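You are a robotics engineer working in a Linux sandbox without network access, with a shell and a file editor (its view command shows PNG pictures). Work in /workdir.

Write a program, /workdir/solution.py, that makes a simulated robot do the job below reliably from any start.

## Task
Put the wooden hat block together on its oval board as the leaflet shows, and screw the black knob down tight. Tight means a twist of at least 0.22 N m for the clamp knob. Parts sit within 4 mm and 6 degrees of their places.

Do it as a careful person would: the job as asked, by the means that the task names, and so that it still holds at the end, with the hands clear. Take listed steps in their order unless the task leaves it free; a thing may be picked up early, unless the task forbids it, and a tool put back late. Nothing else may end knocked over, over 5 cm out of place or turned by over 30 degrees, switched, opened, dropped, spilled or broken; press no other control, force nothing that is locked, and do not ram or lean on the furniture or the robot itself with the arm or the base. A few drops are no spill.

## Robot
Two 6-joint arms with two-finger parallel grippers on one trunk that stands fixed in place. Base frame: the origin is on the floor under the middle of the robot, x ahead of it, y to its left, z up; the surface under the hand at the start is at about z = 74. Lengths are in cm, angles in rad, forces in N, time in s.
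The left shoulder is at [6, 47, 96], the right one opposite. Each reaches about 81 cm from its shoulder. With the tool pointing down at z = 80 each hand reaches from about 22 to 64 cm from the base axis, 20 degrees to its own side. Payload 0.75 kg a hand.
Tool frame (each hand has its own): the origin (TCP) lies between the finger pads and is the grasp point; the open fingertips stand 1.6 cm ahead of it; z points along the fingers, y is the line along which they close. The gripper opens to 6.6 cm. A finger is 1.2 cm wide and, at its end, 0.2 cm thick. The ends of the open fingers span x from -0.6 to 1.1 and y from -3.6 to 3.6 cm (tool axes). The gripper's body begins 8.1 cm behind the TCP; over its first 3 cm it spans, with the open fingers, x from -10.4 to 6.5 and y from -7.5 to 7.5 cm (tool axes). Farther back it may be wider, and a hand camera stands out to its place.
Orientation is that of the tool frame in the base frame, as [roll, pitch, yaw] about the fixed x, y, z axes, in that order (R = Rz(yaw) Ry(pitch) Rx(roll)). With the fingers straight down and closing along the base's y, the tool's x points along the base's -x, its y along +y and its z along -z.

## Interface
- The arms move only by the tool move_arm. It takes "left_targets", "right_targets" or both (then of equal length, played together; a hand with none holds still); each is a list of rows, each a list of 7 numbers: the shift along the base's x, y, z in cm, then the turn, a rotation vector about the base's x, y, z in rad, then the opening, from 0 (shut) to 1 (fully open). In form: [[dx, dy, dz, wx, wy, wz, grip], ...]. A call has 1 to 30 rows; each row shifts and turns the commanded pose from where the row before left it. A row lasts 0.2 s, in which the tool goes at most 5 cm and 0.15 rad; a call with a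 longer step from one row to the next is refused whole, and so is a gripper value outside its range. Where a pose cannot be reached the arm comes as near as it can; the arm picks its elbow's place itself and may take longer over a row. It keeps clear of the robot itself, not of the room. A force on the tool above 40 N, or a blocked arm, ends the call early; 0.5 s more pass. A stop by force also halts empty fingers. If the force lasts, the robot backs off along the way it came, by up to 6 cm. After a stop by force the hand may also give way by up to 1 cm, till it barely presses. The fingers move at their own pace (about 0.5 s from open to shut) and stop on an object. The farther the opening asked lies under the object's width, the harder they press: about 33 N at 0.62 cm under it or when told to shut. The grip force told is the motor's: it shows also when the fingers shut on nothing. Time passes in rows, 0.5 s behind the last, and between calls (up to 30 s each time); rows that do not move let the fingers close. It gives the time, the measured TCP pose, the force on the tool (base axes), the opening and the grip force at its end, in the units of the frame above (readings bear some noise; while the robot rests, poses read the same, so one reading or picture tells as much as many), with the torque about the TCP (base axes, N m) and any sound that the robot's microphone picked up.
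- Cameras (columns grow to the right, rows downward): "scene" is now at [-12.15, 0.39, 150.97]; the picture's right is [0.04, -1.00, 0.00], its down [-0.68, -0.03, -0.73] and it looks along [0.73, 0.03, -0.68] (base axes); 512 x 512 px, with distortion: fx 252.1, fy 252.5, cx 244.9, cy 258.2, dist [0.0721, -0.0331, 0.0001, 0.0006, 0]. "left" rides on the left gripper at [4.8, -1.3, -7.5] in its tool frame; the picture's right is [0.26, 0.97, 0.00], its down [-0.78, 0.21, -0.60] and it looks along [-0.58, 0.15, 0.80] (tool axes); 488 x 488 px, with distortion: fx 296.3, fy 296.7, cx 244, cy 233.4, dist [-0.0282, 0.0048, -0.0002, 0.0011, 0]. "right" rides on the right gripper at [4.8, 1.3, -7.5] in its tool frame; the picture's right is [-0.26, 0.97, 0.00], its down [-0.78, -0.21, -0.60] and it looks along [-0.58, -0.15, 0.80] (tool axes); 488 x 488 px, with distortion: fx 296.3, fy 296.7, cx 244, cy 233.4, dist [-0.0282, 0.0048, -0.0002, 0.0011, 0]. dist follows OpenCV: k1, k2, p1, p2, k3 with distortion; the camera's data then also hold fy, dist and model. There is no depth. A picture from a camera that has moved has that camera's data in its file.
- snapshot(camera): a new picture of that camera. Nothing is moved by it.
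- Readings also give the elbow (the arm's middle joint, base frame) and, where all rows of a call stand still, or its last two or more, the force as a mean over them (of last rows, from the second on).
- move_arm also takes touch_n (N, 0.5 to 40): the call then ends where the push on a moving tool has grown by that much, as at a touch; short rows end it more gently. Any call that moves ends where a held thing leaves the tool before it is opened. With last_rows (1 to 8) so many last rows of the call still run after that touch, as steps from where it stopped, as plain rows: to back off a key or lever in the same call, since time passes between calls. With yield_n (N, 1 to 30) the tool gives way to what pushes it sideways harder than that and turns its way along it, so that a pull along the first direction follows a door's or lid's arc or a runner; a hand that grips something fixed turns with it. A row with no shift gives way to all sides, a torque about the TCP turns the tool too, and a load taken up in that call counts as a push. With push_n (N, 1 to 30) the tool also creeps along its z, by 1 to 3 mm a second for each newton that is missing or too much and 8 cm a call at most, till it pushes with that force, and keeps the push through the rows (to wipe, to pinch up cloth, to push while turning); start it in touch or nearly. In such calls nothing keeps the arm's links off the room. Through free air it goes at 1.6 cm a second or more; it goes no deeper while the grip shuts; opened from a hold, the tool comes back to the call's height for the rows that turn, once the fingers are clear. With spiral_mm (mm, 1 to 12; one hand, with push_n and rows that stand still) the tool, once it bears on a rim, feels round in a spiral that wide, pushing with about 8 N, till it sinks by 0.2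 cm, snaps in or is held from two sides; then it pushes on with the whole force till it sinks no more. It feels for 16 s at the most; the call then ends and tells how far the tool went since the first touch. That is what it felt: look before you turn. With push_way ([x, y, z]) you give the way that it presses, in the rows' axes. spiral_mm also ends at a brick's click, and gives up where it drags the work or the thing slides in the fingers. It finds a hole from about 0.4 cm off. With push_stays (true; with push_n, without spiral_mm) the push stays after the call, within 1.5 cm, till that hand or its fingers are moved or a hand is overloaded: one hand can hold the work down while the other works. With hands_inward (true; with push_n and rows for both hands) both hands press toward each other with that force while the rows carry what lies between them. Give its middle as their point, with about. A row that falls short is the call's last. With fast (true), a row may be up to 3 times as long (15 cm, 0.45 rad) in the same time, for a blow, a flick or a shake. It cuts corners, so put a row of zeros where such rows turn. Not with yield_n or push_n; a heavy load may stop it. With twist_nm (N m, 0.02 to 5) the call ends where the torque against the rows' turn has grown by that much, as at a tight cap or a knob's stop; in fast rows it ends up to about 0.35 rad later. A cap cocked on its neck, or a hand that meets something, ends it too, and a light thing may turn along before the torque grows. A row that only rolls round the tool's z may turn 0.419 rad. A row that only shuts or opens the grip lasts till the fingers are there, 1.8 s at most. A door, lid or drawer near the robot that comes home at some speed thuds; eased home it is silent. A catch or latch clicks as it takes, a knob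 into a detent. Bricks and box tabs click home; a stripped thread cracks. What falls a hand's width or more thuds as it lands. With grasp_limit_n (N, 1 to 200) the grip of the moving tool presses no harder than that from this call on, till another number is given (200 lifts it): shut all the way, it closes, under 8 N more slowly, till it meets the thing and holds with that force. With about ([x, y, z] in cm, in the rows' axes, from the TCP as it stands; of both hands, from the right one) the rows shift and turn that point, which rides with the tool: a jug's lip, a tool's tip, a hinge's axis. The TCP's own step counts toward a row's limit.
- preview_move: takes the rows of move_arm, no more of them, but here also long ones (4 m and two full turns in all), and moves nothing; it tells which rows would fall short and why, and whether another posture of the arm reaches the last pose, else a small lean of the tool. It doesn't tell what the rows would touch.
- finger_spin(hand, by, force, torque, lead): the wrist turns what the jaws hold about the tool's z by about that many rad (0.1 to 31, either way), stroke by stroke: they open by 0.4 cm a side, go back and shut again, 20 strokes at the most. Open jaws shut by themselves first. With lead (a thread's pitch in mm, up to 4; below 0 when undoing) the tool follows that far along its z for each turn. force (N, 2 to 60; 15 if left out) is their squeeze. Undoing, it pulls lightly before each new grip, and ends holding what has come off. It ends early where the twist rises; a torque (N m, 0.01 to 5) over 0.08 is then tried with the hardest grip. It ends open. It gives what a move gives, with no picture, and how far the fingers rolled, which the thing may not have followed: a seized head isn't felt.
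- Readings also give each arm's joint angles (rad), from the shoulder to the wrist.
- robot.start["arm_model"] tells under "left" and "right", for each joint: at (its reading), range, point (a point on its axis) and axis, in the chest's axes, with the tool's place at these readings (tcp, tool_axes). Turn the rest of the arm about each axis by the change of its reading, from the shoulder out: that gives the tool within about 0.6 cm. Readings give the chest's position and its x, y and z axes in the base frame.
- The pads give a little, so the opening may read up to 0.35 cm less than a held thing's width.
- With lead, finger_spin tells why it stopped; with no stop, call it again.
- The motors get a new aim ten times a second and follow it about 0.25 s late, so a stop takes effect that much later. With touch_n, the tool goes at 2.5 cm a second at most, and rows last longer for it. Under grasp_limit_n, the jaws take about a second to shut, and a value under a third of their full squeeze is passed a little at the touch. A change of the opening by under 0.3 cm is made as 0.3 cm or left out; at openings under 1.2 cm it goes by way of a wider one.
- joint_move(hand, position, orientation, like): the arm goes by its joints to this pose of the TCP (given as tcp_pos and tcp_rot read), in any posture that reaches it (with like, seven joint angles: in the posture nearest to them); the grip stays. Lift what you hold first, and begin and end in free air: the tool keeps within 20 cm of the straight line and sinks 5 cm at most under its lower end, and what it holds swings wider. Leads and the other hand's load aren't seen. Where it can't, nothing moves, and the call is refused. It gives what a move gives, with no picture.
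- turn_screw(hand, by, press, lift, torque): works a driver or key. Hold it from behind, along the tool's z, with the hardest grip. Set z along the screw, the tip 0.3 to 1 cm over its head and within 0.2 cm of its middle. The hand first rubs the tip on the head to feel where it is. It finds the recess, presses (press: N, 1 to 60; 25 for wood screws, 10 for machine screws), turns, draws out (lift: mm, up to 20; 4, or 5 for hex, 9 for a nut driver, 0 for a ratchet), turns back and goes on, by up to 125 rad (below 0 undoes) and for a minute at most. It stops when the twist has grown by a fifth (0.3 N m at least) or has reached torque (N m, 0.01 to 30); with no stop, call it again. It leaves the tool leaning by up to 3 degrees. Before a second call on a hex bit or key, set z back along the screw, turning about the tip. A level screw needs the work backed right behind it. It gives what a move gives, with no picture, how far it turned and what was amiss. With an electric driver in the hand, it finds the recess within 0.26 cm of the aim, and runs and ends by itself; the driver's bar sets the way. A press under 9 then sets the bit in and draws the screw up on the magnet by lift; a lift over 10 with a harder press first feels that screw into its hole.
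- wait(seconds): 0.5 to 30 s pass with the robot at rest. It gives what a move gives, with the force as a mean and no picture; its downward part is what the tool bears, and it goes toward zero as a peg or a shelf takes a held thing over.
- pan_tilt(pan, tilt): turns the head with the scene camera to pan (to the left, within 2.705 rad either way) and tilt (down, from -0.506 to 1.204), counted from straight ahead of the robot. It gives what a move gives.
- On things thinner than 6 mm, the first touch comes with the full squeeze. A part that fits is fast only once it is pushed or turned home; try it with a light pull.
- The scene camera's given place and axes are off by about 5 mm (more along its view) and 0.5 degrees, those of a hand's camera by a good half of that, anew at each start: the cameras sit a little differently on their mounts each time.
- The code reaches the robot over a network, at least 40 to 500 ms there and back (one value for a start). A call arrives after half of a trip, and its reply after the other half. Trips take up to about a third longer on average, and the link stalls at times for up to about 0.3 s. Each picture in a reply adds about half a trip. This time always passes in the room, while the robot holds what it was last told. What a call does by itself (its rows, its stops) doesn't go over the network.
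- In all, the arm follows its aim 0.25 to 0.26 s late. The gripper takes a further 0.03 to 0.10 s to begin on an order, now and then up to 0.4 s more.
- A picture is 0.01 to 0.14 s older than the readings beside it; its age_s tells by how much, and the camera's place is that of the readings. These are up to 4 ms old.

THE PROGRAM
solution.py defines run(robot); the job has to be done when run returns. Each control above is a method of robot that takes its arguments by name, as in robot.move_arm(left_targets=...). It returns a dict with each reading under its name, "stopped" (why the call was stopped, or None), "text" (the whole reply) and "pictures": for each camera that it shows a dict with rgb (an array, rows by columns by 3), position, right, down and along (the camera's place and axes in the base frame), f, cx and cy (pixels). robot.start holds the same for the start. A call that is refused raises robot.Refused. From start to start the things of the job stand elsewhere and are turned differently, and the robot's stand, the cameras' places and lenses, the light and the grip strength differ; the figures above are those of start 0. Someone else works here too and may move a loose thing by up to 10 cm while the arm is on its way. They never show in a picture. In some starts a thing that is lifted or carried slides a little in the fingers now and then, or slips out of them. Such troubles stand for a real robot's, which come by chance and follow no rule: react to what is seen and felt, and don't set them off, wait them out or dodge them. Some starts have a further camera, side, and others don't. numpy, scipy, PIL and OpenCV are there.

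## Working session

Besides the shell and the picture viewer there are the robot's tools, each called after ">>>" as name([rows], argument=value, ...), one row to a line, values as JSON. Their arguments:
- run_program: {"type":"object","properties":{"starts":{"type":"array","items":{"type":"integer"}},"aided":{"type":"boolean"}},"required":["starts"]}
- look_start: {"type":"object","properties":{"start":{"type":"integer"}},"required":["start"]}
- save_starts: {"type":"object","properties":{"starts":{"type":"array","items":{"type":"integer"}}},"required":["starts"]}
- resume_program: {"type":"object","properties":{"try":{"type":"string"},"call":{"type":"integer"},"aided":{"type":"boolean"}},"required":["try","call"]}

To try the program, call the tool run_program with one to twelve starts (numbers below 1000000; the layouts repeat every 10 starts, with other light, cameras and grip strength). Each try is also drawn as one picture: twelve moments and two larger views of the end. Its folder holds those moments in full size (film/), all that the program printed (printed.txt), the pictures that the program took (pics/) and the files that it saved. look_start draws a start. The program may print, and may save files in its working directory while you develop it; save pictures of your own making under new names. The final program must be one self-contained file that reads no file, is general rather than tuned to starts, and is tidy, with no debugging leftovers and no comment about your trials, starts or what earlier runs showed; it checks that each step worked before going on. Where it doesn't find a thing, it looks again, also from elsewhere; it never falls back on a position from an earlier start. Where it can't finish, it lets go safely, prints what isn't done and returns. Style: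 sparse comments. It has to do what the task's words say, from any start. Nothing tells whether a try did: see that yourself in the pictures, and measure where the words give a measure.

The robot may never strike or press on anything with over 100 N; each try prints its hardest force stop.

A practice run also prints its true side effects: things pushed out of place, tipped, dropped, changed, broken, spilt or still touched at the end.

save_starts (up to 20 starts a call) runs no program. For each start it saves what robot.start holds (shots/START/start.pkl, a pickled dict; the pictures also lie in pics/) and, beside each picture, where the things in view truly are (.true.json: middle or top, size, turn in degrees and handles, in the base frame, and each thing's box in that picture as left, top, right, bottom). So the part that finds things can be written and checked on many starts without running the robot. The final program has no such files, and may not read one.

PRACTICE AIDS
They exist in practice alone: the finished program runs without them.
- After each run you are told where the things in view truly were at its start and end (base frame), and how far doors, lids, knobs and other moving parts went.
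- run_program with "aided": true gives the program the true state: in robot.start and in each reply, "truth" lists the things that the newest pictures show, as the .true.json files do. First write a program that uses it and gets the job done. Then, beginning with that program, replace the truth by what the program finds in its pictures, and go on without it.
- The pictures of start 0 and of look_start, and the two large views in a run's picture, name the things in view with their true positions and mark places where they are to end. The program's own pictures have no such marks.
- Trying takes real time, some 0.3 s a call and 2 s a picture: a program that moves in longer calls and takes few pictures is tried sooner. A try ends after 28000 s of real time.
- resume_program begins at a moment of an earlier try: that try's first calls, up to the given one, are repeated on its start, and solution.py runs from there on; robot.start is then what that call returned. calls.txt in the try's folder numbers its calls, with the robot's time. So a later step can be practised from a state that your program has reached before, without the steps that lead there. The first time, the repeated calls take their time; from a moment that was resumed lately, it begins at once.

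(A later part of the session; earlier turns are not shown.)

```bash
cd /workdir/dev; cat src/4_job.py | sed -n 1,520p
```

```text
# ---------------------------------------------------------------- finding things

FIXED = [1e-3] * 3 + [1e-4] * 3
MOUNT = [0.3, 0.3, 0.4] + [0.005] * 3
FREE = np.array([0.2, 0.2, 0.2, 0.03, 0.03, 0.03])
SETTLING = np.array([0.2, 0.2, 0.15, 0.01, 0.01, 0.025])
SEATED = np.array([0.15, 0.15, 0.02, 0.001, 0.001, 0.015])
FLAT = np.array([1, 1, 0, 0, 0, 1])
KNOB = "knob 1"
# Kept clear while the arms are not yet calibrated.
ROOM_OF_ROD = Shape().convex(level(circle(12), 0), level(circle(12), ROD_TOP))

# Ways to lie once fallen over: the axis of the fall and its angle in quarter turns.
FALLS = dict(side=((0, -1), (0, 1)), end=((1, -1), (1, 1), (0, 1), (0, -1)), centre=((0, 1), (1, 1)),
             knob=((0, 0.41), (0, 2)))


def attitudes(kind):
    """Every way that a part may stand or lie on a level top, in steps of its turn."""
    span, steps = TURNS[kind]
    fallen = [about(2, np.arange(24) * np.pi / 12) @ about(axis, quarters * np.pi / 2) for axis, quarters in FALLS.get(kind, ())]
    return np.vstack([about(2, np.arange(steps) * span / steps), *fallen])


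class Watcher:
    """Keeps the belief up with the readings and the pictures."""

    def __init__(self, robot):
        self.robot, self.reply = robot, robot.start
        self.belief, self.gains, self.mounts, self.edge = Belief(), {}, {}, None
        self.seated, self.dropped, self.refuted, self.last_seen, self.checked = {}, set(), [], {}, True
        self.scene, self.scene_before, self.hunted, self.calibrated = None, None, set(), set()
        self.arms = {hand: Arm(self, hand) for hand in HANDS}
        self.lenses = {hand: Shot(robot.start["pictures"][hand], hand, self.gains) for hand in HANDS}
        for hand in HANDS:
            self.belief.add_arm(hand, backward(hand, self.reading(hand)))
            self.mounts[hand] = inv(self.reading(hand)) @ self.lenses[hand].given
            tool = self.belief.pose(hand)
            self.belief.put(hand + " camera", tool @ self.mounts[hand], MOUNT, hand)
            for finger in ("finger", "thumb"):
                self.belief.put(f"{finger} {hand}", tool, [0.005] * 3 + [3e-4] * 3, hand)
        self.belief.put("head", np.eye(4), FIXED)
        self.belief.put("scene camera", np.eye(4), [0.4, 0.4, 0.7] + [0.008] * 3, "head")
        self.take(robot.start)
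        for hand in HANDS:
            self.sight_fingers(self.lenses[hand], hand)

    def reading(self, hand):
        turn = Rotation.from_euler("xyz", self.reply[hand + "_tcp_rot"])
        return frame(turn.as_matrix(), self.reply[hand + "_tcp_pos"])

    def take(self, reply):
        self.reply = reply
        for hand, arm in self.arms.items():
            self.belief.moved(hand, backward(hand, self.reading(hand)), arm.load)
            for finger, sign in (("finger", 1), ("thumb", -1)):
                self.belief.local[f"{finger} {hand}"] = frame(p=(0, sign * arm.width / 2, 0))

    def call(self, control, **arguments):
        self.take(getattr(self.robot, control)(**arguments))
        return self.reply

    def look(self, camera):
        shot = Shot(self.robot.snapshot(camera=camera)["pictures"][camera], camera, self.gains)
        if camera in HANDS:
            self.belief.moved(camera, backward(camera, shot.given @ inv(self.mounts[camera])), self.arms[camera].load)
        else:
            self.belief.local["head"] = shot.given
        return shot

    # ------------------------------------------------------------ what is known

    def lost(self):
        return [name for name in PARTS if name not in self.belief.local]

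    def loose(self):
        return [name for name in PARTS if name in self.belief.local and name not in self.seated]

    def lose(self, name):
        self.last_seen[name] = self.belief.pose(name)[:2, 3]
        self.belief.forget(name)
        self.seated.pop(name, None)
        self.hunted.discard(name)

    def free_seats(self, kind):
        taken = [k for name, k in self.seated.items() if kind_of(name) == kind]
        return [k for k in range(len(seats_of(kind))) if k not in taken]

    def seat_pose(self, kind, k):
        return self.belief.pose("board") @ seats_of(kind)[k]

    def miss(self, name, k):
        """How far a part is from a seat, in the seat's axes."""
        return gap(inv(self.seat_pose(kind_of(name), k)) @ self.belief.pose(name), np.eye(4))

    def nearest_seat(self, name):
        return min(self.free_seats(kind_of(name)), key=lambda k: norm(self.miss(name, k)))

    def in_place(self, name):
        miss = self.miss(name, self.seated[name])
        if name == KNOB:
            return norm(miss[:2]) < 0.4 and miss[2] < 1.1 and norm(miss[3:5]) < 0.1
        askew = norm(miss[3:]) > (0.06 if kind_of(name) == "bar" else 0.085)
        return norm(miss[:3]) < 0.35 and not askew and not self.cramps(name)

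    def cramps(self, name):
        """Whether a part is an end of the crown that stands too far in for the centre block to pass."""
        return kind_of(name) == "end" and "centre 1" not in self.seated and self.miss(name, self.seated[name])[0] < -0.22

    def on_table(self, xy, margin):
        return np.all(xy @ self.edge[:, :2].T + self.edge[:, 2] < -margin, -1)

    def roomy(self, kind, poses, terrain, margin, from_edge=3):
        """Whether a part at each of these poses has the bare table under it and so much room round it."""
        footprints = apply(poses, SHAPES[kind].skin[::3])[..., :2]
        return self.on_table(footprints, from_edge).all(-1) & (terrain.height(footprints, margin).max(-1) < TABLE + 0.1)

    def terrain(self, *without, built=False):
        """What stands in the way now, or once the brim and the crown are built."""
        things = [(SHAPES[kind_of(name)], self.belief.pose(name)) for name in bodies(self.belief)
                  if name not in without and self.belief.carrier[name] not in HANDS]
        if len(self.calibrated) < 2 and "board" in self.belief.local:
            things.append((ROOM_OF_ROD, self.belief.pose("board")))
        return Terrain(things + [(SHAPES[kind], self.seat_pose(kind, k)) for kind in PAIRS for k in (0, 1) if built])

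    # ------------------------------------------------------------ within one picture

    def observe(self, shot, names, widest=10.0):
        """Updates the belief by those of the things that show where expected. Gives them, and those amiss."""
        names, amiss = [name for name in names if name in self.belief.local], set()
        while names:
            belief, shares = fit(self.belief, shot, names, widest)
            poor = [name for name, (share, count) in shares.items() if share < (0.55 if count > 25 else 0.4)]
            if not poor:
                self.belief = belief
                return {name for name, (_, count) in shares.items() if count > 15}, amiss
            worst = min(poor, key=lambda name: shares[name][0])
            names.remove(worst)
            if shares[worst][1] > 25:
                amiss.add(worst)
        return set(), amiss

    def trials(self, shot, name, poses, sigma, carrier=None):
        """Fits a thing from each of several poses. Gives (merit, belief) of those that hold, best first."""
        results = []
        for pose in poses:
            belief = copy.deepcopy(self.belief)
            belief.put(name, pose, sigma, carrier)
            belief, shares = fit(belief, shot, [name, *self.seated] if name == "board" else [name], 8)
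            count = sum(count for _, count in shares.values())
            share = sum(share * count for share, count in shares.values()) / max(count, 1)
            if share > 0.6 and count > 15:
                colour = looks_right(belief, shot, name)
                if colour > 0.45:
                    results.append((share + colour, belief))
        return sorted(results, key=lambda result: -result[0])

    def candidates(self, shot, name, count, at=None, radius=None):
        """Poses that a thing may have by its colour, anywhere on the table or near a point."""
        step = 1.5 if name in ("board", "leaflet", "hat") and at is None else 0.8
        spots = grid((15, -90), (100, 90), step) if at is None else disc(at, radius, step)
        spots = spots[self.on_table(spots, -8 if name == "hat" else 0)]
        return search(self.belief, shot, name, spots, count) if len(spots) else []

    def landings(self, name, shots, at, radius, count):
        """Poses that a part may have come to rest in near a point, on the table or on other things, by these pictures."""
        shape, terrain, spots = SHAPES[kind_of(name)], self.terrain(name), disc(at, radius, 0.9)
        spots, maps, likely = spots[self.on_table(spots, 0)], [], 0
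        if not len(spots):
            return []
        for shot in shots:
            back = inv(self.belief.pose(shot.camera))
            fresh = 0.15 + 0.85 * changes(shot, self.scene_before) if shot is self.scene else 0.55
            colours = colour_map(self.belief, shot, kind_of(name), name, norm(apply(back, np.r_[at[:2], TABLE])), fresh)
            P = np.array([np.c_[spots, terrain.height(spots, margin) + shape.core[2] / 2 + 0.7] for margin in (0, 3)])
            likely += sample(cv2.blur(colours[..., 0], (5, 5)), shot.pixels(apply(back, P)), 0).max(0)
            maps.append((shot, colours, back))
        spots, R = spots[np.argsort(-likely)[:250]], attitudes(kind_of(name))
        poses = terrain.bear(shape, np.tile(R, (len(spots), 1, 1)), np.repeat(spots, len(R), 0))
        scores = np.prod([0.15 + appearance(shot, colours, shape, back @ poses) for shot, colours, back in maps], 0)
        return distinct(poses, scores, count, 1.3, 0.3)

    def find_table(self, shot):
        spots = grid((10, -100), (96, 100), 1.0)
        uv = shot.pixels(apply(inv(self.belief.pose(shot.camera)), level(spots, TABLE)))
        green = np.uint8(sample(likeness(shot.image, "table"), uv[:, None], 0).reshape(201, -1) > 0.7)
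        green = cv2.morphologyEx(green, cv2.MORPH_OPEN, np.ones((4, 4)))
        labels = (cv2.connectedComponents(cv2.dilate(green, np.ones((19, 7))))[1] * green).ravel()
        if green.sum() < 1500:
            raise Trouble("the table is not in sight")
        self.edge = ConvexHull(spots[labels == np.bincount(labels[labels > 0]).argmax()]).equations

    def find_board(self, shot):
        """Finds the board roughly; one that has been moved is taken to be turned only a little."""
        poses, known = self.candidates(shot, "board", 4), "board" in self.belief.local
        if known:
            R = self.belief.pose("board")[:3, :3]
            poses = [frame(about(2, turn) @ R, pose[:3, 3]) for pose in poses[:2] for turn in np.linspace(-0.6, 0.6, 9)]
        found = self.trials(shot, "board", poses, RESTING)
        if not found:
            raise Trouble("the board is not in sight")
        self.belief, self.checked = found[0][1], not known
        self.belief.loosen("board", RESTING * (0.3, 0.3, 0, 0, 0, 2))

    def sight_board(self, shot, doubt):
        """Finds the board exactly by its rim and pins, when its turn may be off by so much."""
        believed = self.belief.pose("board")
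        poses = [frame(about(2, turn) @ believed[:3, :3], pose[:3, 3])
                 for pose in self.candidates(shot, "board", 1, believed[:3, 3], 6)
                 for turn in grid([-doubt], [doubt], 0.08)[:, 0]]
        found = self.trials(shot, "board", poses, RESTING * (1, 1, 1, 1, 1, 0.3))
        if not found or found[0][0] < 1.5 - 0.02 * len(self.seated):
            return False
        self.belief.sighted("board", shot.camera, inv(found[0][1].pose(shot.camera)) @ found[0][1].pose("board"))
        return "board" in self.observe(shot, ["board", *self.seated])[0]

    def sight_fingers(self, shot, hand):
        """Finds how a hand's camera sits, from the fingers in its picture."""
        results = []
        for d in ((0, 0, 0), *np.eye(3) * 0.4, *np.eye(3) * -0.4):
            belief = copy.deepcopy(self.belief)
            belief.put(shot.camera, belief.pose(hand) @ shifted(self.mounts[hand], d), MOUNT, hand)
            belief, shares = fit(belief, shot, [f"finger {hand}", f"thumb {hand}"], 14)
            results.append((sum(share for share, _ in shares.values()), belief))
        self.belief = max(results, key=lambda result: result[0])[1]

    def gather(self, shot):
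        """Finds lost parts that stand on the table, the surest first."""
        names, offers = [name for name in self.lost() if name not in self.dropped], []
        terrain = self.terrain("leaflet", "hat")
        for kind, name in {kind_of(name): name for name in names}.items():
            for pose in self.candidates(shot, name, 8):
                refuted = any(kind == other and norm(pose[:2, 3] - xy) < 3 for other, xy in self.refuted)
                if not refuted and terrain.sunk(apply(pose, SHAPES[kind].skin)) < 0.2:
                    offers += [(kind, merit - looks_right(belief, shot, name), belief.pose(name))
                               for merit, belief in self.trials(shot, name, [pose], RESTING)]
        while offers and names:
            scored = []
            for kind, share, pose in offers:
                for name in [name for name in names if kind_of(name) == kind][:1]:
                    self.belief.put(name, pose, RESTING)
                    scored.append((share * looks_right(self.belief, shot, name), name, pose))
                    self.belief.forget(name)
            score, name, pose = max(scored, key=lambda offer: offer[0], default=(0, None, None))
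            if score < 0.42:
                break
            self.belief.put(name, pose, RESTING)
            names.remove(name)

    def inspect(self, shot, name):
        """Finds a loose part exactly in a hand's picture, where it is believed or near there."""
        pose, fallen = self.belief.pose(name), name in self.dropped
        turns = np.arange(8) * np.pi / 4 if kind_of(name) == "end" and not fallen else [0]
        found = self.trials(shot, name, [frame(about(2, t) @ pose[:3, :3], pose[:3, 3]) for t in turns],
                            FREE * 2 if fallen else RESTING * 0.6)
        if not fallen and (not found or found[0][0] < 1.45):
            found += self.trials(shot, name, self.candidates(shot, name, 8, pose[:3, 3], 12), RESTING * 0.6)
        merit, belief = max(found, key=lambda result: result[0], default=(0, None))
        if merit < 1.3:
            self.refuted.append((kind_of(name), pose[:2, 3]))
            self.lose(name)
            raise Trouble(f"the {title(name)} is not where it was")
        self.belief = belief

    def spot(self, shot, name, at):
        """Finds a part in any attitude near a point, in a hand's picture. Gives whether it did."""
        self.observe(shot, ["board", *self.seated])
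        shape, terrain = SHAPES[kind_of(name)], self.terrain(name, "leaflet", "hat")
        found = [belief for merit, belief in self.trials(shot, name, self.landings(name, [self.scene, shot], at, 16, 30), FREE * 4)
                 if merit > 1.52 and terrain.sunk(apply(belief.pose(name), 0.85 * shape.skin + 0.15 * shape.core)) < 0.3]
        if not found:
            return False
        self.belief = found[0]
        pose, k = self.belief.pose(name), self.nearest_seat(name)
        if norm(self.miss(name, k)[:2]) < 0.6 and norm(self.miss(name, k)[3:]) < 0.15:
            self.belief.put(name, pose, SETTLING, "board")
            self.seated[name], self.checked = k, False
            self.dropped.discard(name)
        elif pose[2, 2] > (0.985 if self.roomy(kind_of(name), pose, terrain, 0, 0) else 0.997) and pose[2, 3] < TABLE + 0.8:
            self.belief.put(name, levelled(shape, pose), RESTING * 0.6)
            self.dropped.discard(name)
        return True

    def refit(self, shot, arm):
        """Looks for the load all over the fingers if it does not show well where it was."""
        def share(belief):
            return fit(belief, shot, [name])[1].get(name, (0, 0))[0]

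        name, pivot = arm.load, frame(p=PINCH)
        least = share(self.belief)
        if least < 0.9:
            tool, held = arm.pose(), self.belief.local[name]
            poses = [tool @ pivot @ frame(about(1, pitch), (x, 0, z)) @ inv(pivot) @ held
                     for pitch in (0, -0.15, 0.15, -0.35, 0.35, -0.6, 0.6)
                     for x, z in ((0, 0), (0, 0.6), (0.7, 0), (-0.7, 0), (0, -0.6), (0, 1.2))]
            poses += [tool @ held @ frame(about(2, turn)) for turn in (-0.33, -0.17, 0.17, 0.33)]
            for _, belief in self.trials(shot, name, poses, FREE * (2, 0.5, 2, 1, 3, 1), arm.hand)[:3]:
                if share(belief) > least + 0.04:
                    self.belief, least = belief, share(belief)

    def watch(self, arm):
        """Measures how the load sits in the fingers. Gives how many more things of the board show than are amiss."""
        name, shot = arm.load, self.look(arm.hand)
        self.belief.loosen(name, FREE * 0.5)
        self.belief.loosen("board", RESTING * 0.04)
        for other in self.seated:
            self.belief.loosen(other, SEATED * (0.3 if kind_of(other) in HEAVY else 0.05))
        self.refit(shot, arm)
        seen, amiss = self.observe(shot, [name, "board", *self.seated])
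        if name not in seen:
            raise Trouble(f"the {title(name)} sits oddly in the fingers")
        return len(seen - {name}) - len(amiss - {name})

    def gauge(self, shot, name, k, least=0.6):
        """Measures how a part sits at a seat, down or still hanging. Gives whether it shows there."""
        seat = self.seat_pose(kind_of(name), k)
        aside, best = self.miss(name, k) * FLAT if name in self.belief.local else np.zeros(6), (least, None)
        for height in (0.7, 0, 1.4) if name == KNOB else (0, 0.8, 1.6, 2.4):
            belief = copy.deepcopy(self.belief)
            belief.put(name, seat @ nudge(frame(p=height * UP), aside), SETTLING, "board")
            belief, shares = fit(belief, shot, [name])
            share, count = shares.get(name, (0, 0))
            merit = share - 0.15 * (height > 0 and name != KNOB)
            if count > 20 and merit > best[0]:
                best = merit, belief
        if best[1] is None:
            return False
        self.belief = best[1]
        miss = self.miss(name, k)
        if name != KNOB and miss[2] < 0.35 and norm(miss[3:5]) < 0.05:
            self.belief.put(name, self.seat_pose(kind_of(name), k) @ nudge(np.eye(4), miss * FLAT), SEATED, "board")
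            self.observe(shot, ["board", *self.seated])
        return True


# ---------------------------------------------------------------- looking round

class Scout(Watcher):
    """Moves the head and the empty hands to see things."""

    def __init__(self, robot):
        super().__init__(robot)
        self.chance = np.random.default_rng(0)

    def clear_view(self):
        """Swings both hands aside at their height, and aims the head at the table."""
        for hand, arm in self.arms.items():
            arm.rise(max(0, 104 - arm.pose()[2, 3]), 3)
            arm.glide(PARKED[hand], 3)
            arm.restate()
        self.call("pan_tilt", pan=0.0, tilt=0.9)

    def park(self, but=None):
        for hand, arm in self.arms.items():
            if hand != but and norm(gap(arm.pose(), PARKED[hand])[:3]) > 4:
                arm.opening = OPEN
                arm.travel(PARKED[hand])
                if not arm.in_step:
                    arm.restate()

    def work_with(self, hand):
        self.park(but=hand)
        return self.arms[hand]

    def survey(self):
        """Checks the whole table with the head's camera and finds what has moved."""
        self.park()
        shot = self.scene = self.look("scene")
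        if self.edge is None:
            self.find_table(shot)
        if self.scene_before is None or self.checked and not self.dropped:
            self.scene_before = shot
        for name in ("leaflet", "hat"):
            if name not in self.belief.local:
                for pose in self.candidates(shot, name, 1):
                    self.belief.put(name, pose, RESTING)
        if "board" not in self.observe(shot, ["board", *self.seated])[0]:
            self.find_board(shot)
        for name in self.loose():
            if self.belief.carrier[name] is None and name not in self.dropped and in_view(self.belief, shot, name) > 0.5:
                found = self.trials(shot, name, [self.belief.pose(name)], RESTING * 0.5)
                if not found or looks_right(found[0][1], shot, name) < 0.55:
                    self.lose(name)
                else:
                    self.belief.put(name, found[0][1].pose(name), RESTING * 0.5)
        self.gather(shot)

    def viewpoints(self, hand, target, distances):
        """Clear tool poses from which the hand's camera sees a point beyond the fingers, with their costs."""
        ways = np.meshgrid(np.arange(24) * np.pi / 12, np.arange(-0.3, 0.75, 0.15), distances)
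        azimuth, lean, distance = np.reshape(ways, (3, -1))
        R, mount = about(2, azimuth) @ about(1, -lean) @ DOWN, self.mounts[hand]
        sight = unit(mount[:3, :3] @ (0, -0.25, 1))
        T = frame(R, target - (R @ sight) * distance[:, None] - R @ mount[:3, 3])
        cost = strain(self.belief.solve(hand, T)) + (lean - 0.2) ** 2 + 0.05 * np.abs(distance - distances[0])
        clear = np.isfinite(cost) & (headroom(self.terrain(), hand, T, OPEN, 3) < -3)
        return T[clear], cost[clear]

    def views(self, target, distances, focus=None):
        """Pictures of a point by either hand, the nearer one first, from where a part in focus shows well."""
        for hand in sorted(HANDS, key=lambda hand: norm(self.arms[hand].pose()[:3, 3] - target)):
            arm, (T, cost) = self.arms[hand], self.viewpoints(hand, target, distances)
            if len(T):
                cost += 0.3 * norm(arm.solve(T) - arm.aim) + 0.3 * self.chance.random(len(T))
                if focus in self.belief.local:
                    T, cost = (values[np.argsort(cost)[:90:3]] for values in (T, cost))
                    cost -= [8 * in_view(self.belief.posed(hand, q), self.lenses[hand], focus) for q in arm.solve(T)]
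                self.work_with(hand).opening = OPEN
                arm.travel(T[cost.argmin()])
                yield self.look(hand)

    def overviews(self, focus=None):
        """Pictures in which the board has been found."""
        for shot in self.views(self.belief.pose("board")[:3, 3] + 5 * UP, [27, 22, 32], focus):
            self.belief.loosen("board", RESTING * 0.1)
            if "board" in self.observe(shot, ["board", *self.seated])[0] or self.sight_board(shot, 0.4):
                yield shot

    def circle_board(self, arm):
        """Learns an arm's offsets from pictures of the board in unlike postures."""
        used, good = [], 0
        while good < 4 and len(used) < good + 3:
            T, cost = self.viewpoints(arm.hand, self.belief.pose("board")[:3, 3], [30, 26, 36])
            if not len(T):
                break
            q = arm.solve(T)
            novelty = np.min([norm((q - old) * (1, 1, 1, 2, 1.5, 0.6)) for old in used], 0) if used else 0
            used.append(q[np.argmin(cost - 1.5 * novelty + 0.3 * self.chance.random(len(T)))])
            arm.travel(arm.pose(used[-1]))
            shot = self.look(arm.hand)
            if good == 0:
                self.sight_fingers(shot, arm.hand)
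            good += self.sight_board(shot, 1.5 if self.belief.spread("board")[5] > 0.2 else 0.24)
        if good < 3:
            raise Trouble(f"the {arm.hand} hand's camera does not see the board")

    def calibrate(self, hand):
        """Calibrates an arm, and keeps the result only if the board has stood still meanwhile."""
        arm = self.work_with(hand)
        before = copy.deepcopy(self.belief)
        try:
            self.circle_board(arm)
            self.park()
            if fit(before.posed(hand, arm.q), self.look("scene"), ["board"], 1)[1].get("board", [0])[0] < 0.65:
                raise Trouble("the board has been moved")
        except Trouble:
            self.belief = before.posed(hand, arm.q)
            raise
        self.calibrated.add(hand)

    def hunt(self, name):
        """Looks for a lost part with the hands' cameras: where the head's camera suggests, in its seats, and all round."""
        self.hunted.add(name)
        self.dropped.add(name)
        last = self.last_seen.get(name, self.belief.pose("board")[:2, 3])
        for guess in self.landings(name, [self.scene], last, 22 if name in self.last_seen else 70, 1):
            self.belief.put(name, guess, FREE)
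            try:
                for shot in self.views(apply(guess, SHAPES[kind_of(name)].core), [27, 22, 32], name):
                    if self.spot(shot, name, guess[:2, 3]):
                        return
            except Trouble:
                self.belief.forget(name)
                raise
            self.belief.forget(name)
        for shot in self.overviews():
            for k in self.free_seats(kind_of(name))[:2]:
                if self.gauge(shot, name, k, 0.75):
                    self.seated[name], self.checked = k, False
                    self.dropped.discard(name)
                    return
        spots = grid((33, -60), (69, 60), 20)
        spots = np.r_[[last], spots[self.on_table(spots, 0)]]
        for at in spots[np.argsort(norm(spots - last))]:
            for shot in itertools.islice(self.views(np.r_[at, TABLE + 2], [30, 25, 36]), 1):
                if self.spot(shot, name, at):
                    return
        raise Trouble(f"a {title(name)} is nowhere to be seen")


# ---------------------------------------------------------------- planning

Plan = collections.namedtuple("Plan", "cost hand grasp stop", defaults=(np.inf, None, None, None))


def shortlist(costs):
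    """A few of each hand's cheapest grasps."""
    return [Plan(cost[i], hand, i) for hand, cost in zip(HANDS, costs)
            for i in np.argsort(cost)[:12:2] if np.isfinite(cost[i])]


class Planner(Scout):
    """Chooses parts, hands, grasps and stops on the way."""

    def takes(self, name, terrain, pose=None):
        """The cost, for either hand, of each grasp of a part where it stands, or at another pose."""
        G, widths, own, _ = GRASPS[kind_of(name)]
        poses = (self.belief.pose(name) if pose is None else pose) @ G
        costs = np.array([own + rate(self.belief, terrain, hand, poses, widths + 1.6, 2.5) for hand in HANDS])
        stretch = ramp(np.array([self.belief.solve(hand, poses)[:, 2] for hand in HANDS]) - CRANK, 0.7, 0.35)
        return costs + 4 * (kind_of(name) in HEAVY) * stretch ** 2

    def gives(self, kind, k, terrain):
        """The cost, for either hand, of each grasp of a part at its seat."""
        G, widths, own, square = GRASPS[kind]
        costs = np.full((2, len(G)), np.inf)
        for cost, hand in zip(costs, HANDS):
            cost[square] = own[square] + rate(self.belief, terrain, hand, self.seat_pose(kind, k) @ G[square],
                                              widths[square] + 0.7, ENTRY[kind] + 3, LET_GO[kind])
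        return costs

    def by_stop(self, name, k, takes, gives, terrain, margin=2.5, held=None, attitude=np.eye(3)):
        """The best plan that puts a part on the table in one grasp, to go on to its seat in another."""
        kind, here = kind_of(name), self.belief.pose(name)[:3, 3]
        G, spots = GRASPS[kind][0], level(grid((26, -70), (70, 70), 3.0), TABLE - (SHAPES[kind].A @ attitude[2]).min())
        stops = frame((about(2, np.arange(12) * np.pi / 6) @ attitude)[:, None], spots).reshape(-1, 4, 4)
        stops = stops[self.roomy(kind, stops, terrain, margin)]
        if not (takes and gives and len(stops)):
```

```bash
cd /workdir/dev; cat src/4_job.py | sed -n 520,1089p | cut -c1-170 | head -290
```

```text
        if not (takes and gives and len(stops)):
            return Plan()
        down = np.array([way.cost + rate(self.belief, terrain, way.hand, stops @ (G[way.grasp] if held is None else held),
                                         OPEN if held is None else 0, 6, 0 if held is None else 1) for way in takes])
        up = np.array([way.cost + rate(self.belief, terrain, way.hand, stops @ G[way.grasp], OPEN, 6) for way in gives])
        detour = norm(stops[:, :3, 3] - here) + norm(stops[:, :3, 3] - self.seat_pose(kind, k)[:3, 3])
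        total = down.min(0) + up.min(0).clip(max=np.inf if held is None else 20) + 0.02 * detour + 3
        j = total.argmin()
        return takes[down[:, j].argmin()]._replace(cost=total[j], stop=stops[j])

    def plan(self, name, k, aside=False):
        """The cheapest way to bring a part to a seat, or only aside to a roomy place."""
        terrain = self.terrain(name)
        takes, gives = self.takes(name, terrain), self.gives(kind_of(name), k, terrain)
        if aside:
            return self.by_stop(name, k, shortlist(takes), shortlist(gives), self.terrain(built=True), 4)
        side, i = np.unravel_index(np.argmin(takes + gives), takes.shape)
        plans = [Plan((takes + gives)[side, i], HANDS[side], i)]
        if plans[0].cost > takes.min() + gives.min() + 5:
            plans.append(self.by_stop(name, k, shortlist(takes), shortlist(gives), terrain))
        if name in self.dropped and all(np.isinf(plan.cost) for plan in plans):
            plans.append(self.turn_about(name, k, takes, terrain))
        return min(plans, key=lambda plan: plan.cost)

    def turn_about(self, name, k, takes, terrain):
        """A plan that lays a fallen part down again, so turned that it can be stood up from there."""
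        G, _, own, square = GRASPS[kind_of(name)]
        slanting = np.nonzero(square & (own < 1.1) & (np.abs(G[:, 2, 2] + np.sqrt(0.5)) < 0.01))[0]
        R = attitudes(kind_of(name))
        return self.by_stop(name, k, shortlist(takes), [Plan(0, hand, i) for hand in HANDS for i in slanting], terrain,
                            attitude=R[np.argmax(R[:, 2] @ self.belief.pose(name)[2, :3])])

    def handiest(self, paths, terrain, opening, lift):
        """The hand and the tool path that suit best, if any does."""
        costs = np.array([rate(self.belief, terrain, hand, paths.reshape(-1, 4, 4), opening, lift) for hand in HANDS])
        costs = costs.reshape(2, *paths.shape[:2]).max(2)
        side, i = np.unravel_index(costs.argmin(), costs.shape)
        return (HANDS[side], paths[i]) if np.isfinite(costs.min()) else None

    def flick(self, kind, pose, terrain):
        """A stroke that stands a lying side piece up, or rolls the centre block onto a narrow face."""
        paths = []
        for rim, along in RIMS.get(kind, ()) if abs(pose[2, 1]) > 0.98 else ():
            edge, ahead = apply(pose, rim), unit(pose[:3, :3] @ along * (1, 1, 0))
            behind = shifted(pose, np.outer((-4, -9), ahead))
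            if edge[2] > TABLE + 4 and self.roomy(kind, behind, terrain, 0.5, 2).all():
                way = edge - FLICK @ (ahead, UP) + self.chance.uniform(-0.1, 0.1) * ahead
                for y, lean in itertools.product((ahead, -ahead), np.linspace(-0.5, 0.5, 11)):
                    R = rot(0.2 * np.cross(ahead, UP)) @ np.c_[np.cross(UP, y), y, -UP] @ about(1, lean)
                    paths.append(frame(R, way - R @ (PINCH + 0.3 * abs(lean) * UP)))
        return self.handiest(np.array(paths), terrain, 0, 1) if paths else None

    def drag(self, name, terrain):
        """A stroke that pulls a part by its top toward the nearest place where it can be taken or rolled."""
        kind, pose = kind_of(name), self.belief.pose(name)
        shape = SHAPES[kind]
        moves = level(disc(np.zeros(2), 30, 3.0), 0)
        moves = moves[np.argsort(norm(moves))[1:]]
        goals, R = shifted(levelled(shape, pose), moves), pointings(np.radians(np.arange(-30, 61, 5)))
        skin, own = apply(pose, shape.skin), Terrain([(shape, pose)])
        for move, goal in zip(*(values[self.roomy(kind, goals, terrain, 1.5)] for values in (moves, goals))):
            passing = skin + np.linspace(0, 1, 12)[:, None, None] * move
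            overlaps = terrain.shortfall(passing, np.zeros(len(skin)))
            if overlaps.max() < max(overlaps[0], 0) + 0.5:
                if np.isfinite(self.takes(name, terrain, goal)).any() or self.flick(kind, goal, terrain):
                    top = apply(pose, shape.core) - 0.7 * unit(move)
                    top[2] = own.height(top) - 0.6
                    way = top + np.linspace(0, min(norm(move) + 2, 7), 8)[:, None] * unit(move)
                    stroke = self.handiest(frame(R[:, None], way - (R @ PINCH)[:, None]), terrain, 0, 3)
                    if stroke:
                        return stroke

    def can_move(self, name):
        return np.isfinite(self.plan(name, self.free_seats(kind_of(name))[0], aside=True).cost)

    def choose(self, kind):
        """The part to go on with, its seat (none if it can't be taken), and whether it only has to go aside."""
        loose = self.loose()
        names = [name for name in loose if kind_of(name) == kind]
        first = sorted(self.dropped.intersection(names))[:1] or names
        if kind in ("side", "end"):
            later, order = self.terrain(*loose, built=True), list(SEATS).index
            for name in loose:
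                hemmed = order(kind_of(name)) > order(kind) and np.isinf(self.takes(name, later)).all()
                if hemmed and self.can_move(name):
                    return name, 0, True
        costs = {(name, k): self.plan(name, k).cost for name in names for k in self.free_seats(kind)}

        def with_partner(pair):
            others = [min(cost, 50) for (name, k), cost in costs.items() if name != pair[0] and k != pair[1]]
            return costs[pair] + 1.001 * min(others, default=0)

        best = min((pair for pair in costs if pair[0] in first), key=with_partner)
        if np.isfinite(costs[best]):
            return *best, False
        for name, other in itertools.product(first, loose):
            blocked = np.isinf(self.takes(name, self.terrain(name))).all()
            if blocked and np.isfinite(self.takes(name, self.terrain(name, other))).any() and self.can_move(other):
                return other, 0, True
        return best[0], None, False


# ---------------------------------------------------------------- handling the parts

# Pieces go in a little clear of the brim; the crown's are then pressed out against it, to leave room within.
CLEAR_OF_BRIM = dict(short=(0.08, 0), side=(0, 0.5), end=(-0.2, 0))
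OUTWARD = dict(side=(0, -0.95, 0, 0, 0, 0), end=(0.55, 0, 0, 0, 0, 0))
# Tries at a seat: steps along it, steps away from the side that caught, and cant.
ATTEMPTS = {None: [(0, 0, 0), (0, 0, 0), (1, 0, 0), (-1, 0, 0), (0, 1, 0), (0, -1, 0)],
            "short": [(0, 0, 0), (0.5, 1, 0), (0, 0, 0), (0.5, -1, 0), (-1, 0, 0), (1, 0, 0)],
            "end": [(0, 0, 0), (0, 0, 0), (0, 0, 1), (0, 0, -1), (0, 0, 0)]}
# Where a fingertip pushes down a part that hangs between the others.
PUSH_AT = dict(end=((-0.6, 0, 8.4),), centre=((2.7, 0, 8.4), (-2.7, 0, 8.4)))


def over(T, height):
    """A tool pose raised within the plane of its pads."""
    return shifted(T, height * unit(UP - T[2, 1] * T[:3, 1]))


class Builder(Planner):
    """Takes parts up, puts them down and seats them."""

    def __init__(self, robot):
        super().__init__(robot)
        self.faults, self.mended, self.twist = set(), collections.Counter(), 0.0

    def stand_off(self, hand, T):
        """A clear pose behind a grasp, from which the camera sees the place between the fingers."""
        poses = np.array([shifted(T @ frame(p=(x, 0, -back)), up * UP) for x, back, up in
                          ((3, 9, 0), (2, 7, 1), (0, 8, 1), (0, 5, 3), (0, 2, 5), (0, 0, 6))])
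        good = np.isfinite(strain(self.belief.solve(hand, poses), 0.5))
        good &= headroom(self.terrain(), hand, poses, OPEN, 1) < -0.7
        return poses[good.argmax() if good.any() else -1]

    def approach(self, name, k, aside):
        """Brings a hand just over its grasp, going by pictures. Gives the plan, and how far over it is."""
        (G, widths), seen_from = GRASPS[kind_of(name)][:2], None
        for _ in range(6):
            plan = self.plan(name, k, aside)
            if not np.isfinite(plan.cost):
                raise Trouble(f"the {title(name)} is out of reach")
            arm, before = self.work_with(plan.hand), self.belief.pose(name)
            T = before @ G[plan.grasp]
            if seen_from != plan.hand:
                arm.opening = OPEN
                arm.travel(self.stand_off(plan.hand, T))
                self.inspect(self.look(plan.hand), name)
                seen_from = plan.hand if norm(gap(before, self.belief.pose(name))[:3]) < 2.5 else None
                continue
            arm.opening = min(OPEN, widths[plan.grasp] + 1.6)
            above = headroom(self.terrain(), plan.hand, T[None], widths[plan.grasp] - 2)[0].clip(1, 4) + 0.9
            arm.travel(over(T, above + 0.6))
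            arm.settle(over(T, above), 0.2, 1)
            if name in self.observe(self.look(plan.hand), [name])[0]:
                return plan, above
            seen_from = None
        raise Trouble(f"the {title(name)} does not keep still")

    def pick(self, name, plan, above):
        arm, (G, width, _, square) = self.arms[plan.hand], (field[plan.grasp] for field in GRASPS[kind_of(name)])
        rest = self.belief.pose(name)
        T, opening = rest @ G, arm.opening
        if norm(gap(over(T, above), arm.pose())[:2]) > 0.2:
            arm.settle(over(T, above), 0.2)
        arm.glide(T, 0.6)
        if norm(gap(T, arm.pose())[:3]) > 0.7:
            raise Trouble(f"the fingers met something at the {title(name)}")
        arm.grip(0)
        if abs(arm.width + 0.15 - width) > 0.6:
            arm.grip(opening)
            raise Trouble(f"the grasp of the {title(name)} failed")
        arm.load, arm.span = name, width
        self.dropped.discard(name)
        off = gap(inv(arm.pose()) @ T, np.eye(4)) * (1, 0, 1, 0, 1, 0)
        self.belief.put(name, arm.pose() @ nudge(np.eye(4), off) @ inv(G), FREE, arm.hand)
        pinched, gripped = apply(inv(self.belief.local[name]), PINCH), arm.width
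        arm.rise(2.5, 1.0)
        self.watch(arm)
        slide = norm(apply(inv(self.belief.local[name]), PINCH) - pinched)
        if square and (slide > 0.9 or arm.width < gripped - 0.2):
            self.set_down(arm, rest)
            raise Trouble(f"the {title(name)} slid in the fingers")
        return arm

    def tool_for(self, arm, pose, above=0.0):
        return shifted(pose, above * UP) @ inv(self.belief.local[arm.load])

    def let_go(self, arm, pose, sigma, carrier=None):
        name, arm.load = arm.load, None
        self.belief.put(name, pose, sigma, carrier)
        wide = min(OPEN, arm.span + 1.5)
        arm.grip(wide if headroom(self.terrain(), arm.hand, arm.pose()[None], wide)[0] < 0.2 else arm.span + 0.8)
        arm.rise(4.5, 1.0)

    def set_down(self, arm, pose):
        arm.travel(self.tool_for(arm, pose, 2.0))
        with contextlib.suppress(Trouble):
            self.watch(arm)
        arm.settle(self.tool_for(arm, pose, 1.0), 0.3, 2)
        arm.glide(self.tool_for(arm, pose, -0.2), 0.5)
        if pose[2, 2] < 0.99:
            self.dropped.add(arm.load)
        self.let_go(arm, pose, FREE if arm.load in self.dropped else RESTING * 0.5)

    def opening_for(self, kind, k):
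        """Where a part goes in, against its seat: clear of the brim and midway between the crown's sides."""
        offset = np.r_[CLEAR_OF_BRIM.get(kind, (0, 0)), 0, 0, 0, 0].astype(float)
        if kind in ("end", "centre", "bar"):
            back = inv(self.seat_pose(kind, k))
            faces = [apply(back @ self.belief.pose(name), [(-5, 2.684, 5), (5, 2.684, 5)]) for name in ("side 1", "side 2")]
            slope, middle = np.mean([np.polyfit(face[:, 0], face[:, 1], 1) for face in faces], 0)
            offset[[1, 5]] = middle if kind == "end" else 0, slope
        return offset

    def aim_for(self, arm, k, above, aside):
        kind = kind_of(arm.load)
        return self.tool_for(arm, self.seat_pose(kind, k) @ nudge(np.eye(4), self.opening_for(kind, k) + aside), above)

    def lookouts(self, arm, goal):
        """Clear poses, at or near this one, from which the board shows past the load."""
        def rating(T):
            return prospect(self.belief.posed(arm.hand, arm.solve(T)), self.lenses[arm.hand], ["board", *self.seated])

        if rating(goal) > 0.8:
            yield goal
        poses = shifted(goal, grid((-9, -9, 0), (9, 9, 6), 3))
        poses = poses[np.isfinite(strain(arm.solve(poses), 0.5)) & (arm.need(self.terrain(arm.load), poses) < 1)]
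        yield from poses[np.argsort([0.05 * norm(gap(T, goal)) - rating(T) for T in poses])[:2]]

    def line_up(self, arm, k, above, aside):
        """Holds the load exactly over its seat, going by pictures."""
        for _ in range(3):
            arm.settle(self.aim_for(arm, k, above, aside), 0.1)
            if self.watch(arm) < 0:
                raise Trouble("the board is not where it was")
            miss = self.miss(arm.load, k) - self.opening_for(kind_of(arm.load), k) - aside
            if norm(miss[:2]) + 6 * abs(miss[5]) < 0.14 and abs(miss[2] - above) < 0.4:
                break

    def enter(self, arm, k, aside, cant):
        """Starts the load into its seat: straight, or canted with one edge first to part the crown's sides."""
        entry = ENTRY[kind_of(arm.load)]
        ways = [(1.1, -0.45, 1), (-0.45, -0.45, 1), (-0.8, 0.35, 1), (-1.8, 0.1, 0)] if cant else [(1.1, 0, 0), (-1.2, 0, 0)]
        ways = [(entry + z, aside + cant * np.array([0, y, 0, -0.14 * roll, 0, 0])) for z, y, roll in ways]
        self.line_up(arm, k, *ways[0])
        arm.glide([self.aim_for(arm, k, *way) for way in ways[1:]], 0.35)
        self.watch(arm)
        if arm.load == KNOB and self.miss(KNOB, k)[2] > entry - 0.6:
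            arm.feel_about()
            self.watch(arm)
        return self.miss(arm.load, k)[2] < entry - 0.6

    def lower(self, arm, k, aside):
        """Lets the load down in stages, as far as the fingers can go along. Gives whether it went."""
        name, terrain = arm.load, self.terrain(arm.load)
        home = aside + np.array(OUTWARD.get(kind_of(name), [0] * 6))
        low, lower = (headroom(terrain, arm.hand, self.aim_for(arm, k, 0, way)[None], arm.span + gape)[0]
                      for way, gape in ((aside, 0), (home, 0.7)))
        low, top = max(low, 0.5), self.miss(name, k)[2]
        for height in np.linspace(top, low, int(np.ceil(max(top - low - 0.3, 0) / 2.5)) + 1)[1:]:
            arm.glide(self.aim_for(arm, k, height, aside), 0.7)
            if self.miss(name, k)[2] > height + 1.1:
                return False
        if low < 1.85:
            arm.glide([self.aim_for(arm, k, above, home) for above in (low, lower if lower > 0.3 else -0.3)], 0.4)
        self.watch(arm)
        return self.miss(name, k)[2] < max(low, lower) + (0.8 if kind_of(name) in PUSH_AT else 0)

    def insert(self, arm, k):
        name, kind = arm.load, kind_of(arm.load)
        for lookout in self.lookouts(arm, self.aim_for(arm, k, ENTRY[kind] + 2.0, 0)):
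            arm.travel(lookout)
            if self.watch(arm) > 0:
                break
        else:
            raise Trouble("the board is not where it was")
        if norm(self.miss(name, k)[:3] - (ENTRY[kind] + 2.0) * UP) > 1.5:
            arm.travel(self.aim_for(arm, k, ENTRY[kind] + 2.0, 0))
        away = 0
        for x, y, cant in ATTEMPTS.get(kind, ATTEMPTS[None]):
            aside = np.array([0.12 * x, 0.12 * y * (away or 1), 0, 0, 0, 0])
            if self.enter(arm, k, aside, cant) and (name == KNOB or self.lower(arm, k, aside)):
                break
            away = away or np.sign(self.miss(name, k)[3])
            arm.rise(max(1.0, ENTRY[kind] + 1.5 - self.miss(name, k)[2]), 0.8)
            self.watch(arm)
        else:
            raise Trouble(f"the {title(name)} does not go in")
        self.seated[name] = k
```

```bash
cd /workdir/dev; cat src/4_job.py | sed -n 810,1089p | cut -c1-170
```

```text
        self.let_go(arm, self.seat_pose(kind, k) @ nudge(np.eye(4), self.miss(name, k) * FLAT), SEATED, "board")
        shot = self.look(arm.hand)
        self.observe(shot, ["board", *(other for other in self.seated if other != name)])
        if not (self.gauge(shot, name, k) and self.in_place(name)):
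            self.audit(name)

    def reach_in(self, T, opening, above):
        """Brings an empty hand just over the handiest of these poses. Gives the arm and that pose."""
        way = self.handiest(shifted(T[:, None], 0.5 * UP), self.terrain(), opening, above + 1)
        if not way:
            raise Trouble("no hand gets at the work")
        arm, T = self.work_with(way[0]), shifted(way[1][0], -0.5 * UP)
        arm.opening = opening
        arm.travel(shifted(T, (above + 1) * UP))
        self.observe(self.look(arm.hand), ["board", *self.seated])
        arm.settle(shifted(T, above * UP), 0.2)
        return arm, T

    def push_down(self, name):
        """Pushes a hanging part home with the shut fingers."""
        R, height = pointings(np.linspace(-0.5, 0.5, 7)), self.miss(name, self.seated[name])[2]
        tops = apply(self.belief.pose(name), PUSH_AT[kind_of(name)])
        arm, T = self.reach_in(np.vstack([frame(R, at - R @ PINCH) for at in tops]), 0, 1)
        arm.glide(shifted(T, -(height + 0.7) * UP), 0.4)
        arm.rise(height + 3)
        self.audit(name)

    def spread(self, depth):
        """Eases the crown's ends out to the brim, by opening the fingers between them on either side of the rod."""
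        R = pointings(np.linspace(-0.7, 0.7, 15), (-np.pi / 2, np.pi / 2))
        between = self.belief.pose("board") @ frame(R, SEATS["bar"] - R @ (PINCH - depth * UP))
        arm, T = self.reach_in(between, 3.6, depth + 1.5)
        arm.glide(T, 0.5)
        for opening in (*np.linspace(4.5, OPEN, 7), 4.5):
            arm.grip(opening)
        arm.rise(5)
        ends = [name for name in self.seated if kind_of(name) == "end"]
        for name in ends:
            self.belief.put(name, self.seat_pose("end", self.seated[name]), SEATED, "board")
        self.audit(*ends)

    def audit(self, *suspects):
        """Checks the parts on the board, from a second side before one counts as out of place, and mends faults."""
        doubtful, missing = set(self.seated), None
        suspects = [*suspects, *(name for name in self.seated if not self.in_place(name))]
        for shot in self.overviews(*suspects[:1]):
            amiss = self.observe(shot, ["board", *self.seated])[1].union(suspects)
            unseen = {name for name in doubtful & amiss if not self.gauge(shot, name, self.seated[name])}
            missing = unseen if missing is None else missing & unseen
            doubtful = {name for name in doubtful if name in missing or not self.in_place(name)}
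            if not doubtful:
                break
        if missing is None:
            raise Trouble("the hands' cameras do not see the board")
        self.checked, self.faults = True, doubtful
        for name in sorted(doubtful):
            self.mended[name] += 1
            miss, tries = self.miss(name, self.seated[name]), self.mended[name]
            if tries > 4 or self.twist:
                continue
            if name in missing:
                self.lose(name)
                self.dropped.add(name)
            elif kind_of(name) in PUSH_AT and miss[2] > 0.3 and tries < 3:
                return self.push_down(name)
            elif self.cramps(name) and miss[2] < 0.3:
                return self.spread(1.1 + 0.3 * tries)
            elif np.isfinite(self.plan(name, self.seated[name]).cost):
                del self.seated[name]

    def dislodge(self, name):
        """Rolls or drags a part that no grasp gets at with the shut fingertips, and leaves it to be found anew."""
        terrain, before = self.terrain(name), self.belief.pose(name)
        flick = self.flick(kind_of(name), before, terrain)
        stroke = flick or self.drag(name, terrain)
        if not stroke:
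            self.lose(name)
            raise Trouble(f"the {title(name)} is out of reach")
        arm, path = self.work_with(stroke[0]), stroke[1]
        arm.opening = OPEN
        arm.travel(shifted(path[0], 4 * UP))
        self.inspect(self.look(arm.hand), name)
        arm.grip(0)
        path = shifted(path, (apply(self.belief.pose(name) @ inv(before), apply(path[0], PINCH)) - apply(path[0], PINCH)))
        arm.settle(shifted(path[0], 1.7 * UP), 0.2)
        arm.glide(path[0], 0.4)
        self.belief.put(name, shifted(before, (path[-1] - path[0])[:3, 3] * (1, 1, 0)), FREE)
        self.lose(name)
        self.dropped.add(name)
        if not arm.play(arm.solve(path[1:-1]) if flick else arm.paced(path[:-1], 0.8)):
            arm.glide(path[-1], 0.6)
        arm.rise(9)

    def step(self, kind):
        """Moves one part: to its seat if possible, else to a better place on the table."""
        if all(kind_of(name) != kind for name in self.loose()):
            return self.hunt(next(name for name in self.lost() if kind_of(name) == kind))
        name, k, aside = self.choose(kind)
        if k is None:
            return self.dislodge(name)
        plan, above = self.approach(name, k, aside)
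        arm = self.pick(name, plan, above)
        if plan.stop is None:
            self.insert(arm, k)
        else:
            self.set_down(arm, plan.stop)


# ---------------------------------------------------------------- the job

TURN_STEP, KNOB_GAPE = 0.135, 5.6
# Readings of the twist include the wrist's friction: what counts as resisting, as tight, and as surely tight.
FIRM, TIGHT, VERY_TIGHT = 0.18, 0.26, 0.34


class Job(Builder):
    """Builds in the leaflet's order, screws the knob down, and recovers from what goes wrong."""

    def __init__(self, robot):
        super().__init__(robot)
        self.suspects = []

    def stroke(self):
        """The hand and the longest clockwise run of grips on the knob, in the frame of its seat."""
        seat, terrain, best = self.seat_pose("knob", 0), self.terrain(KNOB), (-np.inf, None, None)
        for hand, lean in itertools.product(HANDS, np.radians(np.arange(-30, 31, 3))):
            R = about(2, -TURN_STEP * np.arange(96)) @ DOWN @ about(1, lean)
            grips = frame(R, 0.65 * UP - R @ PINCH)
            q = self.belief.solve(hand, shifted(seat @ grips, UP))
            good = (strain(q) < 1.0) & (headroom(terrain, hand, shifted(seat @ grips, 0.4 * UP), KNOB_GAPE) < 0)
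            cuts = np.nonzero(~good[1:] | ~good[:-1] | (np.abs(np.diff(q, axis=0)).max(1) > 0.3))[0] + 1
            run = max(np.split(np.arange(96), cuts), key=len)[:41]
            merit = np.log(len(run)) - 1.5 * abs(lean) - 0.5 * strain(q[run]).mean()
            if len(run) > 5 and merit > best[0]:
                best = merit, hand, grips[run]
        if best[1] is None:
            raise Trouble("no hand can turn the knob")
        return best[1:]

    def knob_height(self, hand):
        shot = self.look(hand)
        self.belief.loosen(KNOB, (0, 0, 0.08, 0, 0, 0))
        self.belief.loosen("board", RESTING * 0.1)
        if KNOB not in self.observe(shot, ["board", *self.seated])[0] or not self.in_place(KNOB):
            raise Trouble("the knob is not on the rod")
        return max(0, self.miss(KNOB, 0)[2])

    def turn(self, arm, path, rows):
        """Turns the gripped knob along a path till it resists. Gives how many rows it went, and the twists felt."""
        twists = []
        for done in range(1, len(path), rows):
            stop = arm.play(path[done:done + rows])
            twists.append(-self.reading(arm.hand)[:3, 2] @ self.reply[arm.hand + "_moment"])
            astray = norm(gap(arm.pose(), arm.pose(arm.aim))[:2]) > 0.5
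            if stop or astray or twists[-1] > VERY_TIGHT or sum(twist > FIRM for twist in twists[-3:]) > 1:
                break
        return done + rows, twists

    def tighten(self):
        """Screws the knob down stroke by stroke, till it resists in one fresh grip after another."""
        hand, grips = self.stroke()
        arm, peaks = self.work_with(hand), []

        def poses(height):
            return shifted(self.seat_pose("knob", 0) @ grips, height * UP)

        arm.opening = KNOB_GAPE
        arm.travel(poses(3.2)[0])
        for _ in range(int(70 / (len(grips) * TURN_STEP)) + 12):
            height = self.knob_height(hand)
            if height < 0.4 and (sum(peak > VERY_TIGHT for peak in peaks) >= 3 or len(peaks) >= 8):
                self.twist, self.checked = max(peaks), False
                return
            arm.settle(poses(height + 1.7)[0], 0.25, 2)
            arm.glide(poses(height)[0], 0.7)
            arm.grip(0)
            if abs(arm.width - 3.5) > 0.4:
                arm.grip(KNOB_GAPE)
                raise Trouble("the grasp of the knob failed")
            done, twists = self.turn(arm, arm.solve(poses(height - 0.1)), 3)
            peaks = peaks + [max(twists)] if max(twists[:3]) > FIRM else []
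            arm.grip(KNOB_GAPE)
            arm.rise(2.5)
            arm.play(arm.solve(poses(height + 2.5)[done - 1::-1]))
        raise Trouble("the knob does not come tight")

    def put_aside(self, arm):
        """Stands the load on a free part of the table."""
        name, kind, terrain = arm.load, kind_of(arm.load), self.terrain(arm.load)
        k, held = self.free_seats(kind)[0], inv(self.belief.local[name])
        gives = shortlist(self.gives(kind, k, terrain)) or shortlist([GRASPS[kind][2]] * 2)
        plan = self.by_stop(name, k, [Plan(0, arm.hand)], gives, terrain, held=held)
        if not np.isfinite(plan.cost):
            raise Trouble(f"there is no room to put the {title(name)} down")
        self.set_down(arm, plan.stop)

    def recover(self):
        """Lifts the hands out of the work and empties them."""
        for arm in self.arms.values():
            name = arm.load
            if name and not arm.holds:
                arm.load = None
                k = self.nearest_seat(name)
                if norm(self.miss(name, k)[:2]) < 1.5:
                    self.belief.put(name, self.seat_pose(kind_of(name), k), SEATED, "board")
                    self.seated[name], self.suspects = k, [name]
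                else:
                    self.lose(name)
                    self.dropped.add(name)
            if "board" in self.belief.local:
                need = arm.need(self.terrain(arm.load), arm.pose()[None])[0]
                if need > 0:
                    arm.rise(min(need, 15), 1.0)
            if arm.load:
                self.put_aside(arm)

    def advance(self):
        """Does the next thing that is needed. Gives whether all is done."""
        if "board" not in self.belief.local:
            self.clear_view()
        self.survey()
        kind = next((kind_of(name) for name in PARTS if name not in self.seated), None)
        unsought = [name for name in self.lost() if name not in self.hunted]
        if len(self.calibrated) < 2:
            for hand in sorted(set(HANDS) - self.calibrated):
                self.calibrate(hand)
            self.checked = True
        elif unsought:
            self.hunt(unsought[0])
        elif not self.checked:
            self.audit(*self.suspects)
            self.suspects = []
        elif kind:
            self.step(kind)
            self.checked &= kind != "bar"
        elif not self.twist:
            self.tighten()
        else:
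            return True

    def give_up(self):
        """Lets a load down onto what is under it, and draws the hands back."""
        for arm in self.arms.values():
            with contextlib.suppress(Trouble, self.robot.Refused):
                if arm.load:
                    skin = apply(self.belief.pose(arm.load), SHAPES[kind_of(arm.load)].skin)
                    drop = self.terrain(arm.load).shortfall(skin, np.zeros(len(skin))).clip(max=0)
                    arm.glide(shifted(arm.pose(), drop * UP), 0.5)
                    self.let_go(arm, self.belief.pose(arm.load), FREE)
        with contextlib.suppress(Trouble, self.robot.Refused):
            self.park()

    def work(self):
        idle, most, shaken = 0, 0, False
        while idle < 20:
            try:
                if shaken:
                    self.recover()
                shaken = False
                if self.advance():
                    break
            except Exception as trouble:
                print(f"Taking it up afresh: {trouble}.")
                shaken, self.checked = True, False
            idle, most = 0 if len(self.seated) > most else idle + 1, max(most, len(self.seated))
        else:
            self.give_up()
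        self.report()

    def report(self):
        open_points = [f"a {title(name)} is not in its place" for name in PARTS
                       if name not in self.seated or name in self.faults]
        if self.twist < TIGHT:
            open_points.append("the knob is not known to be tight")
        print("Not done: " + "; ".join(open_points) + "." if open_points
              else f"The hat block is together, and the knob resisted {self.twist:.2f} N m.")


def run(robot):
    Job(robot).work()
```

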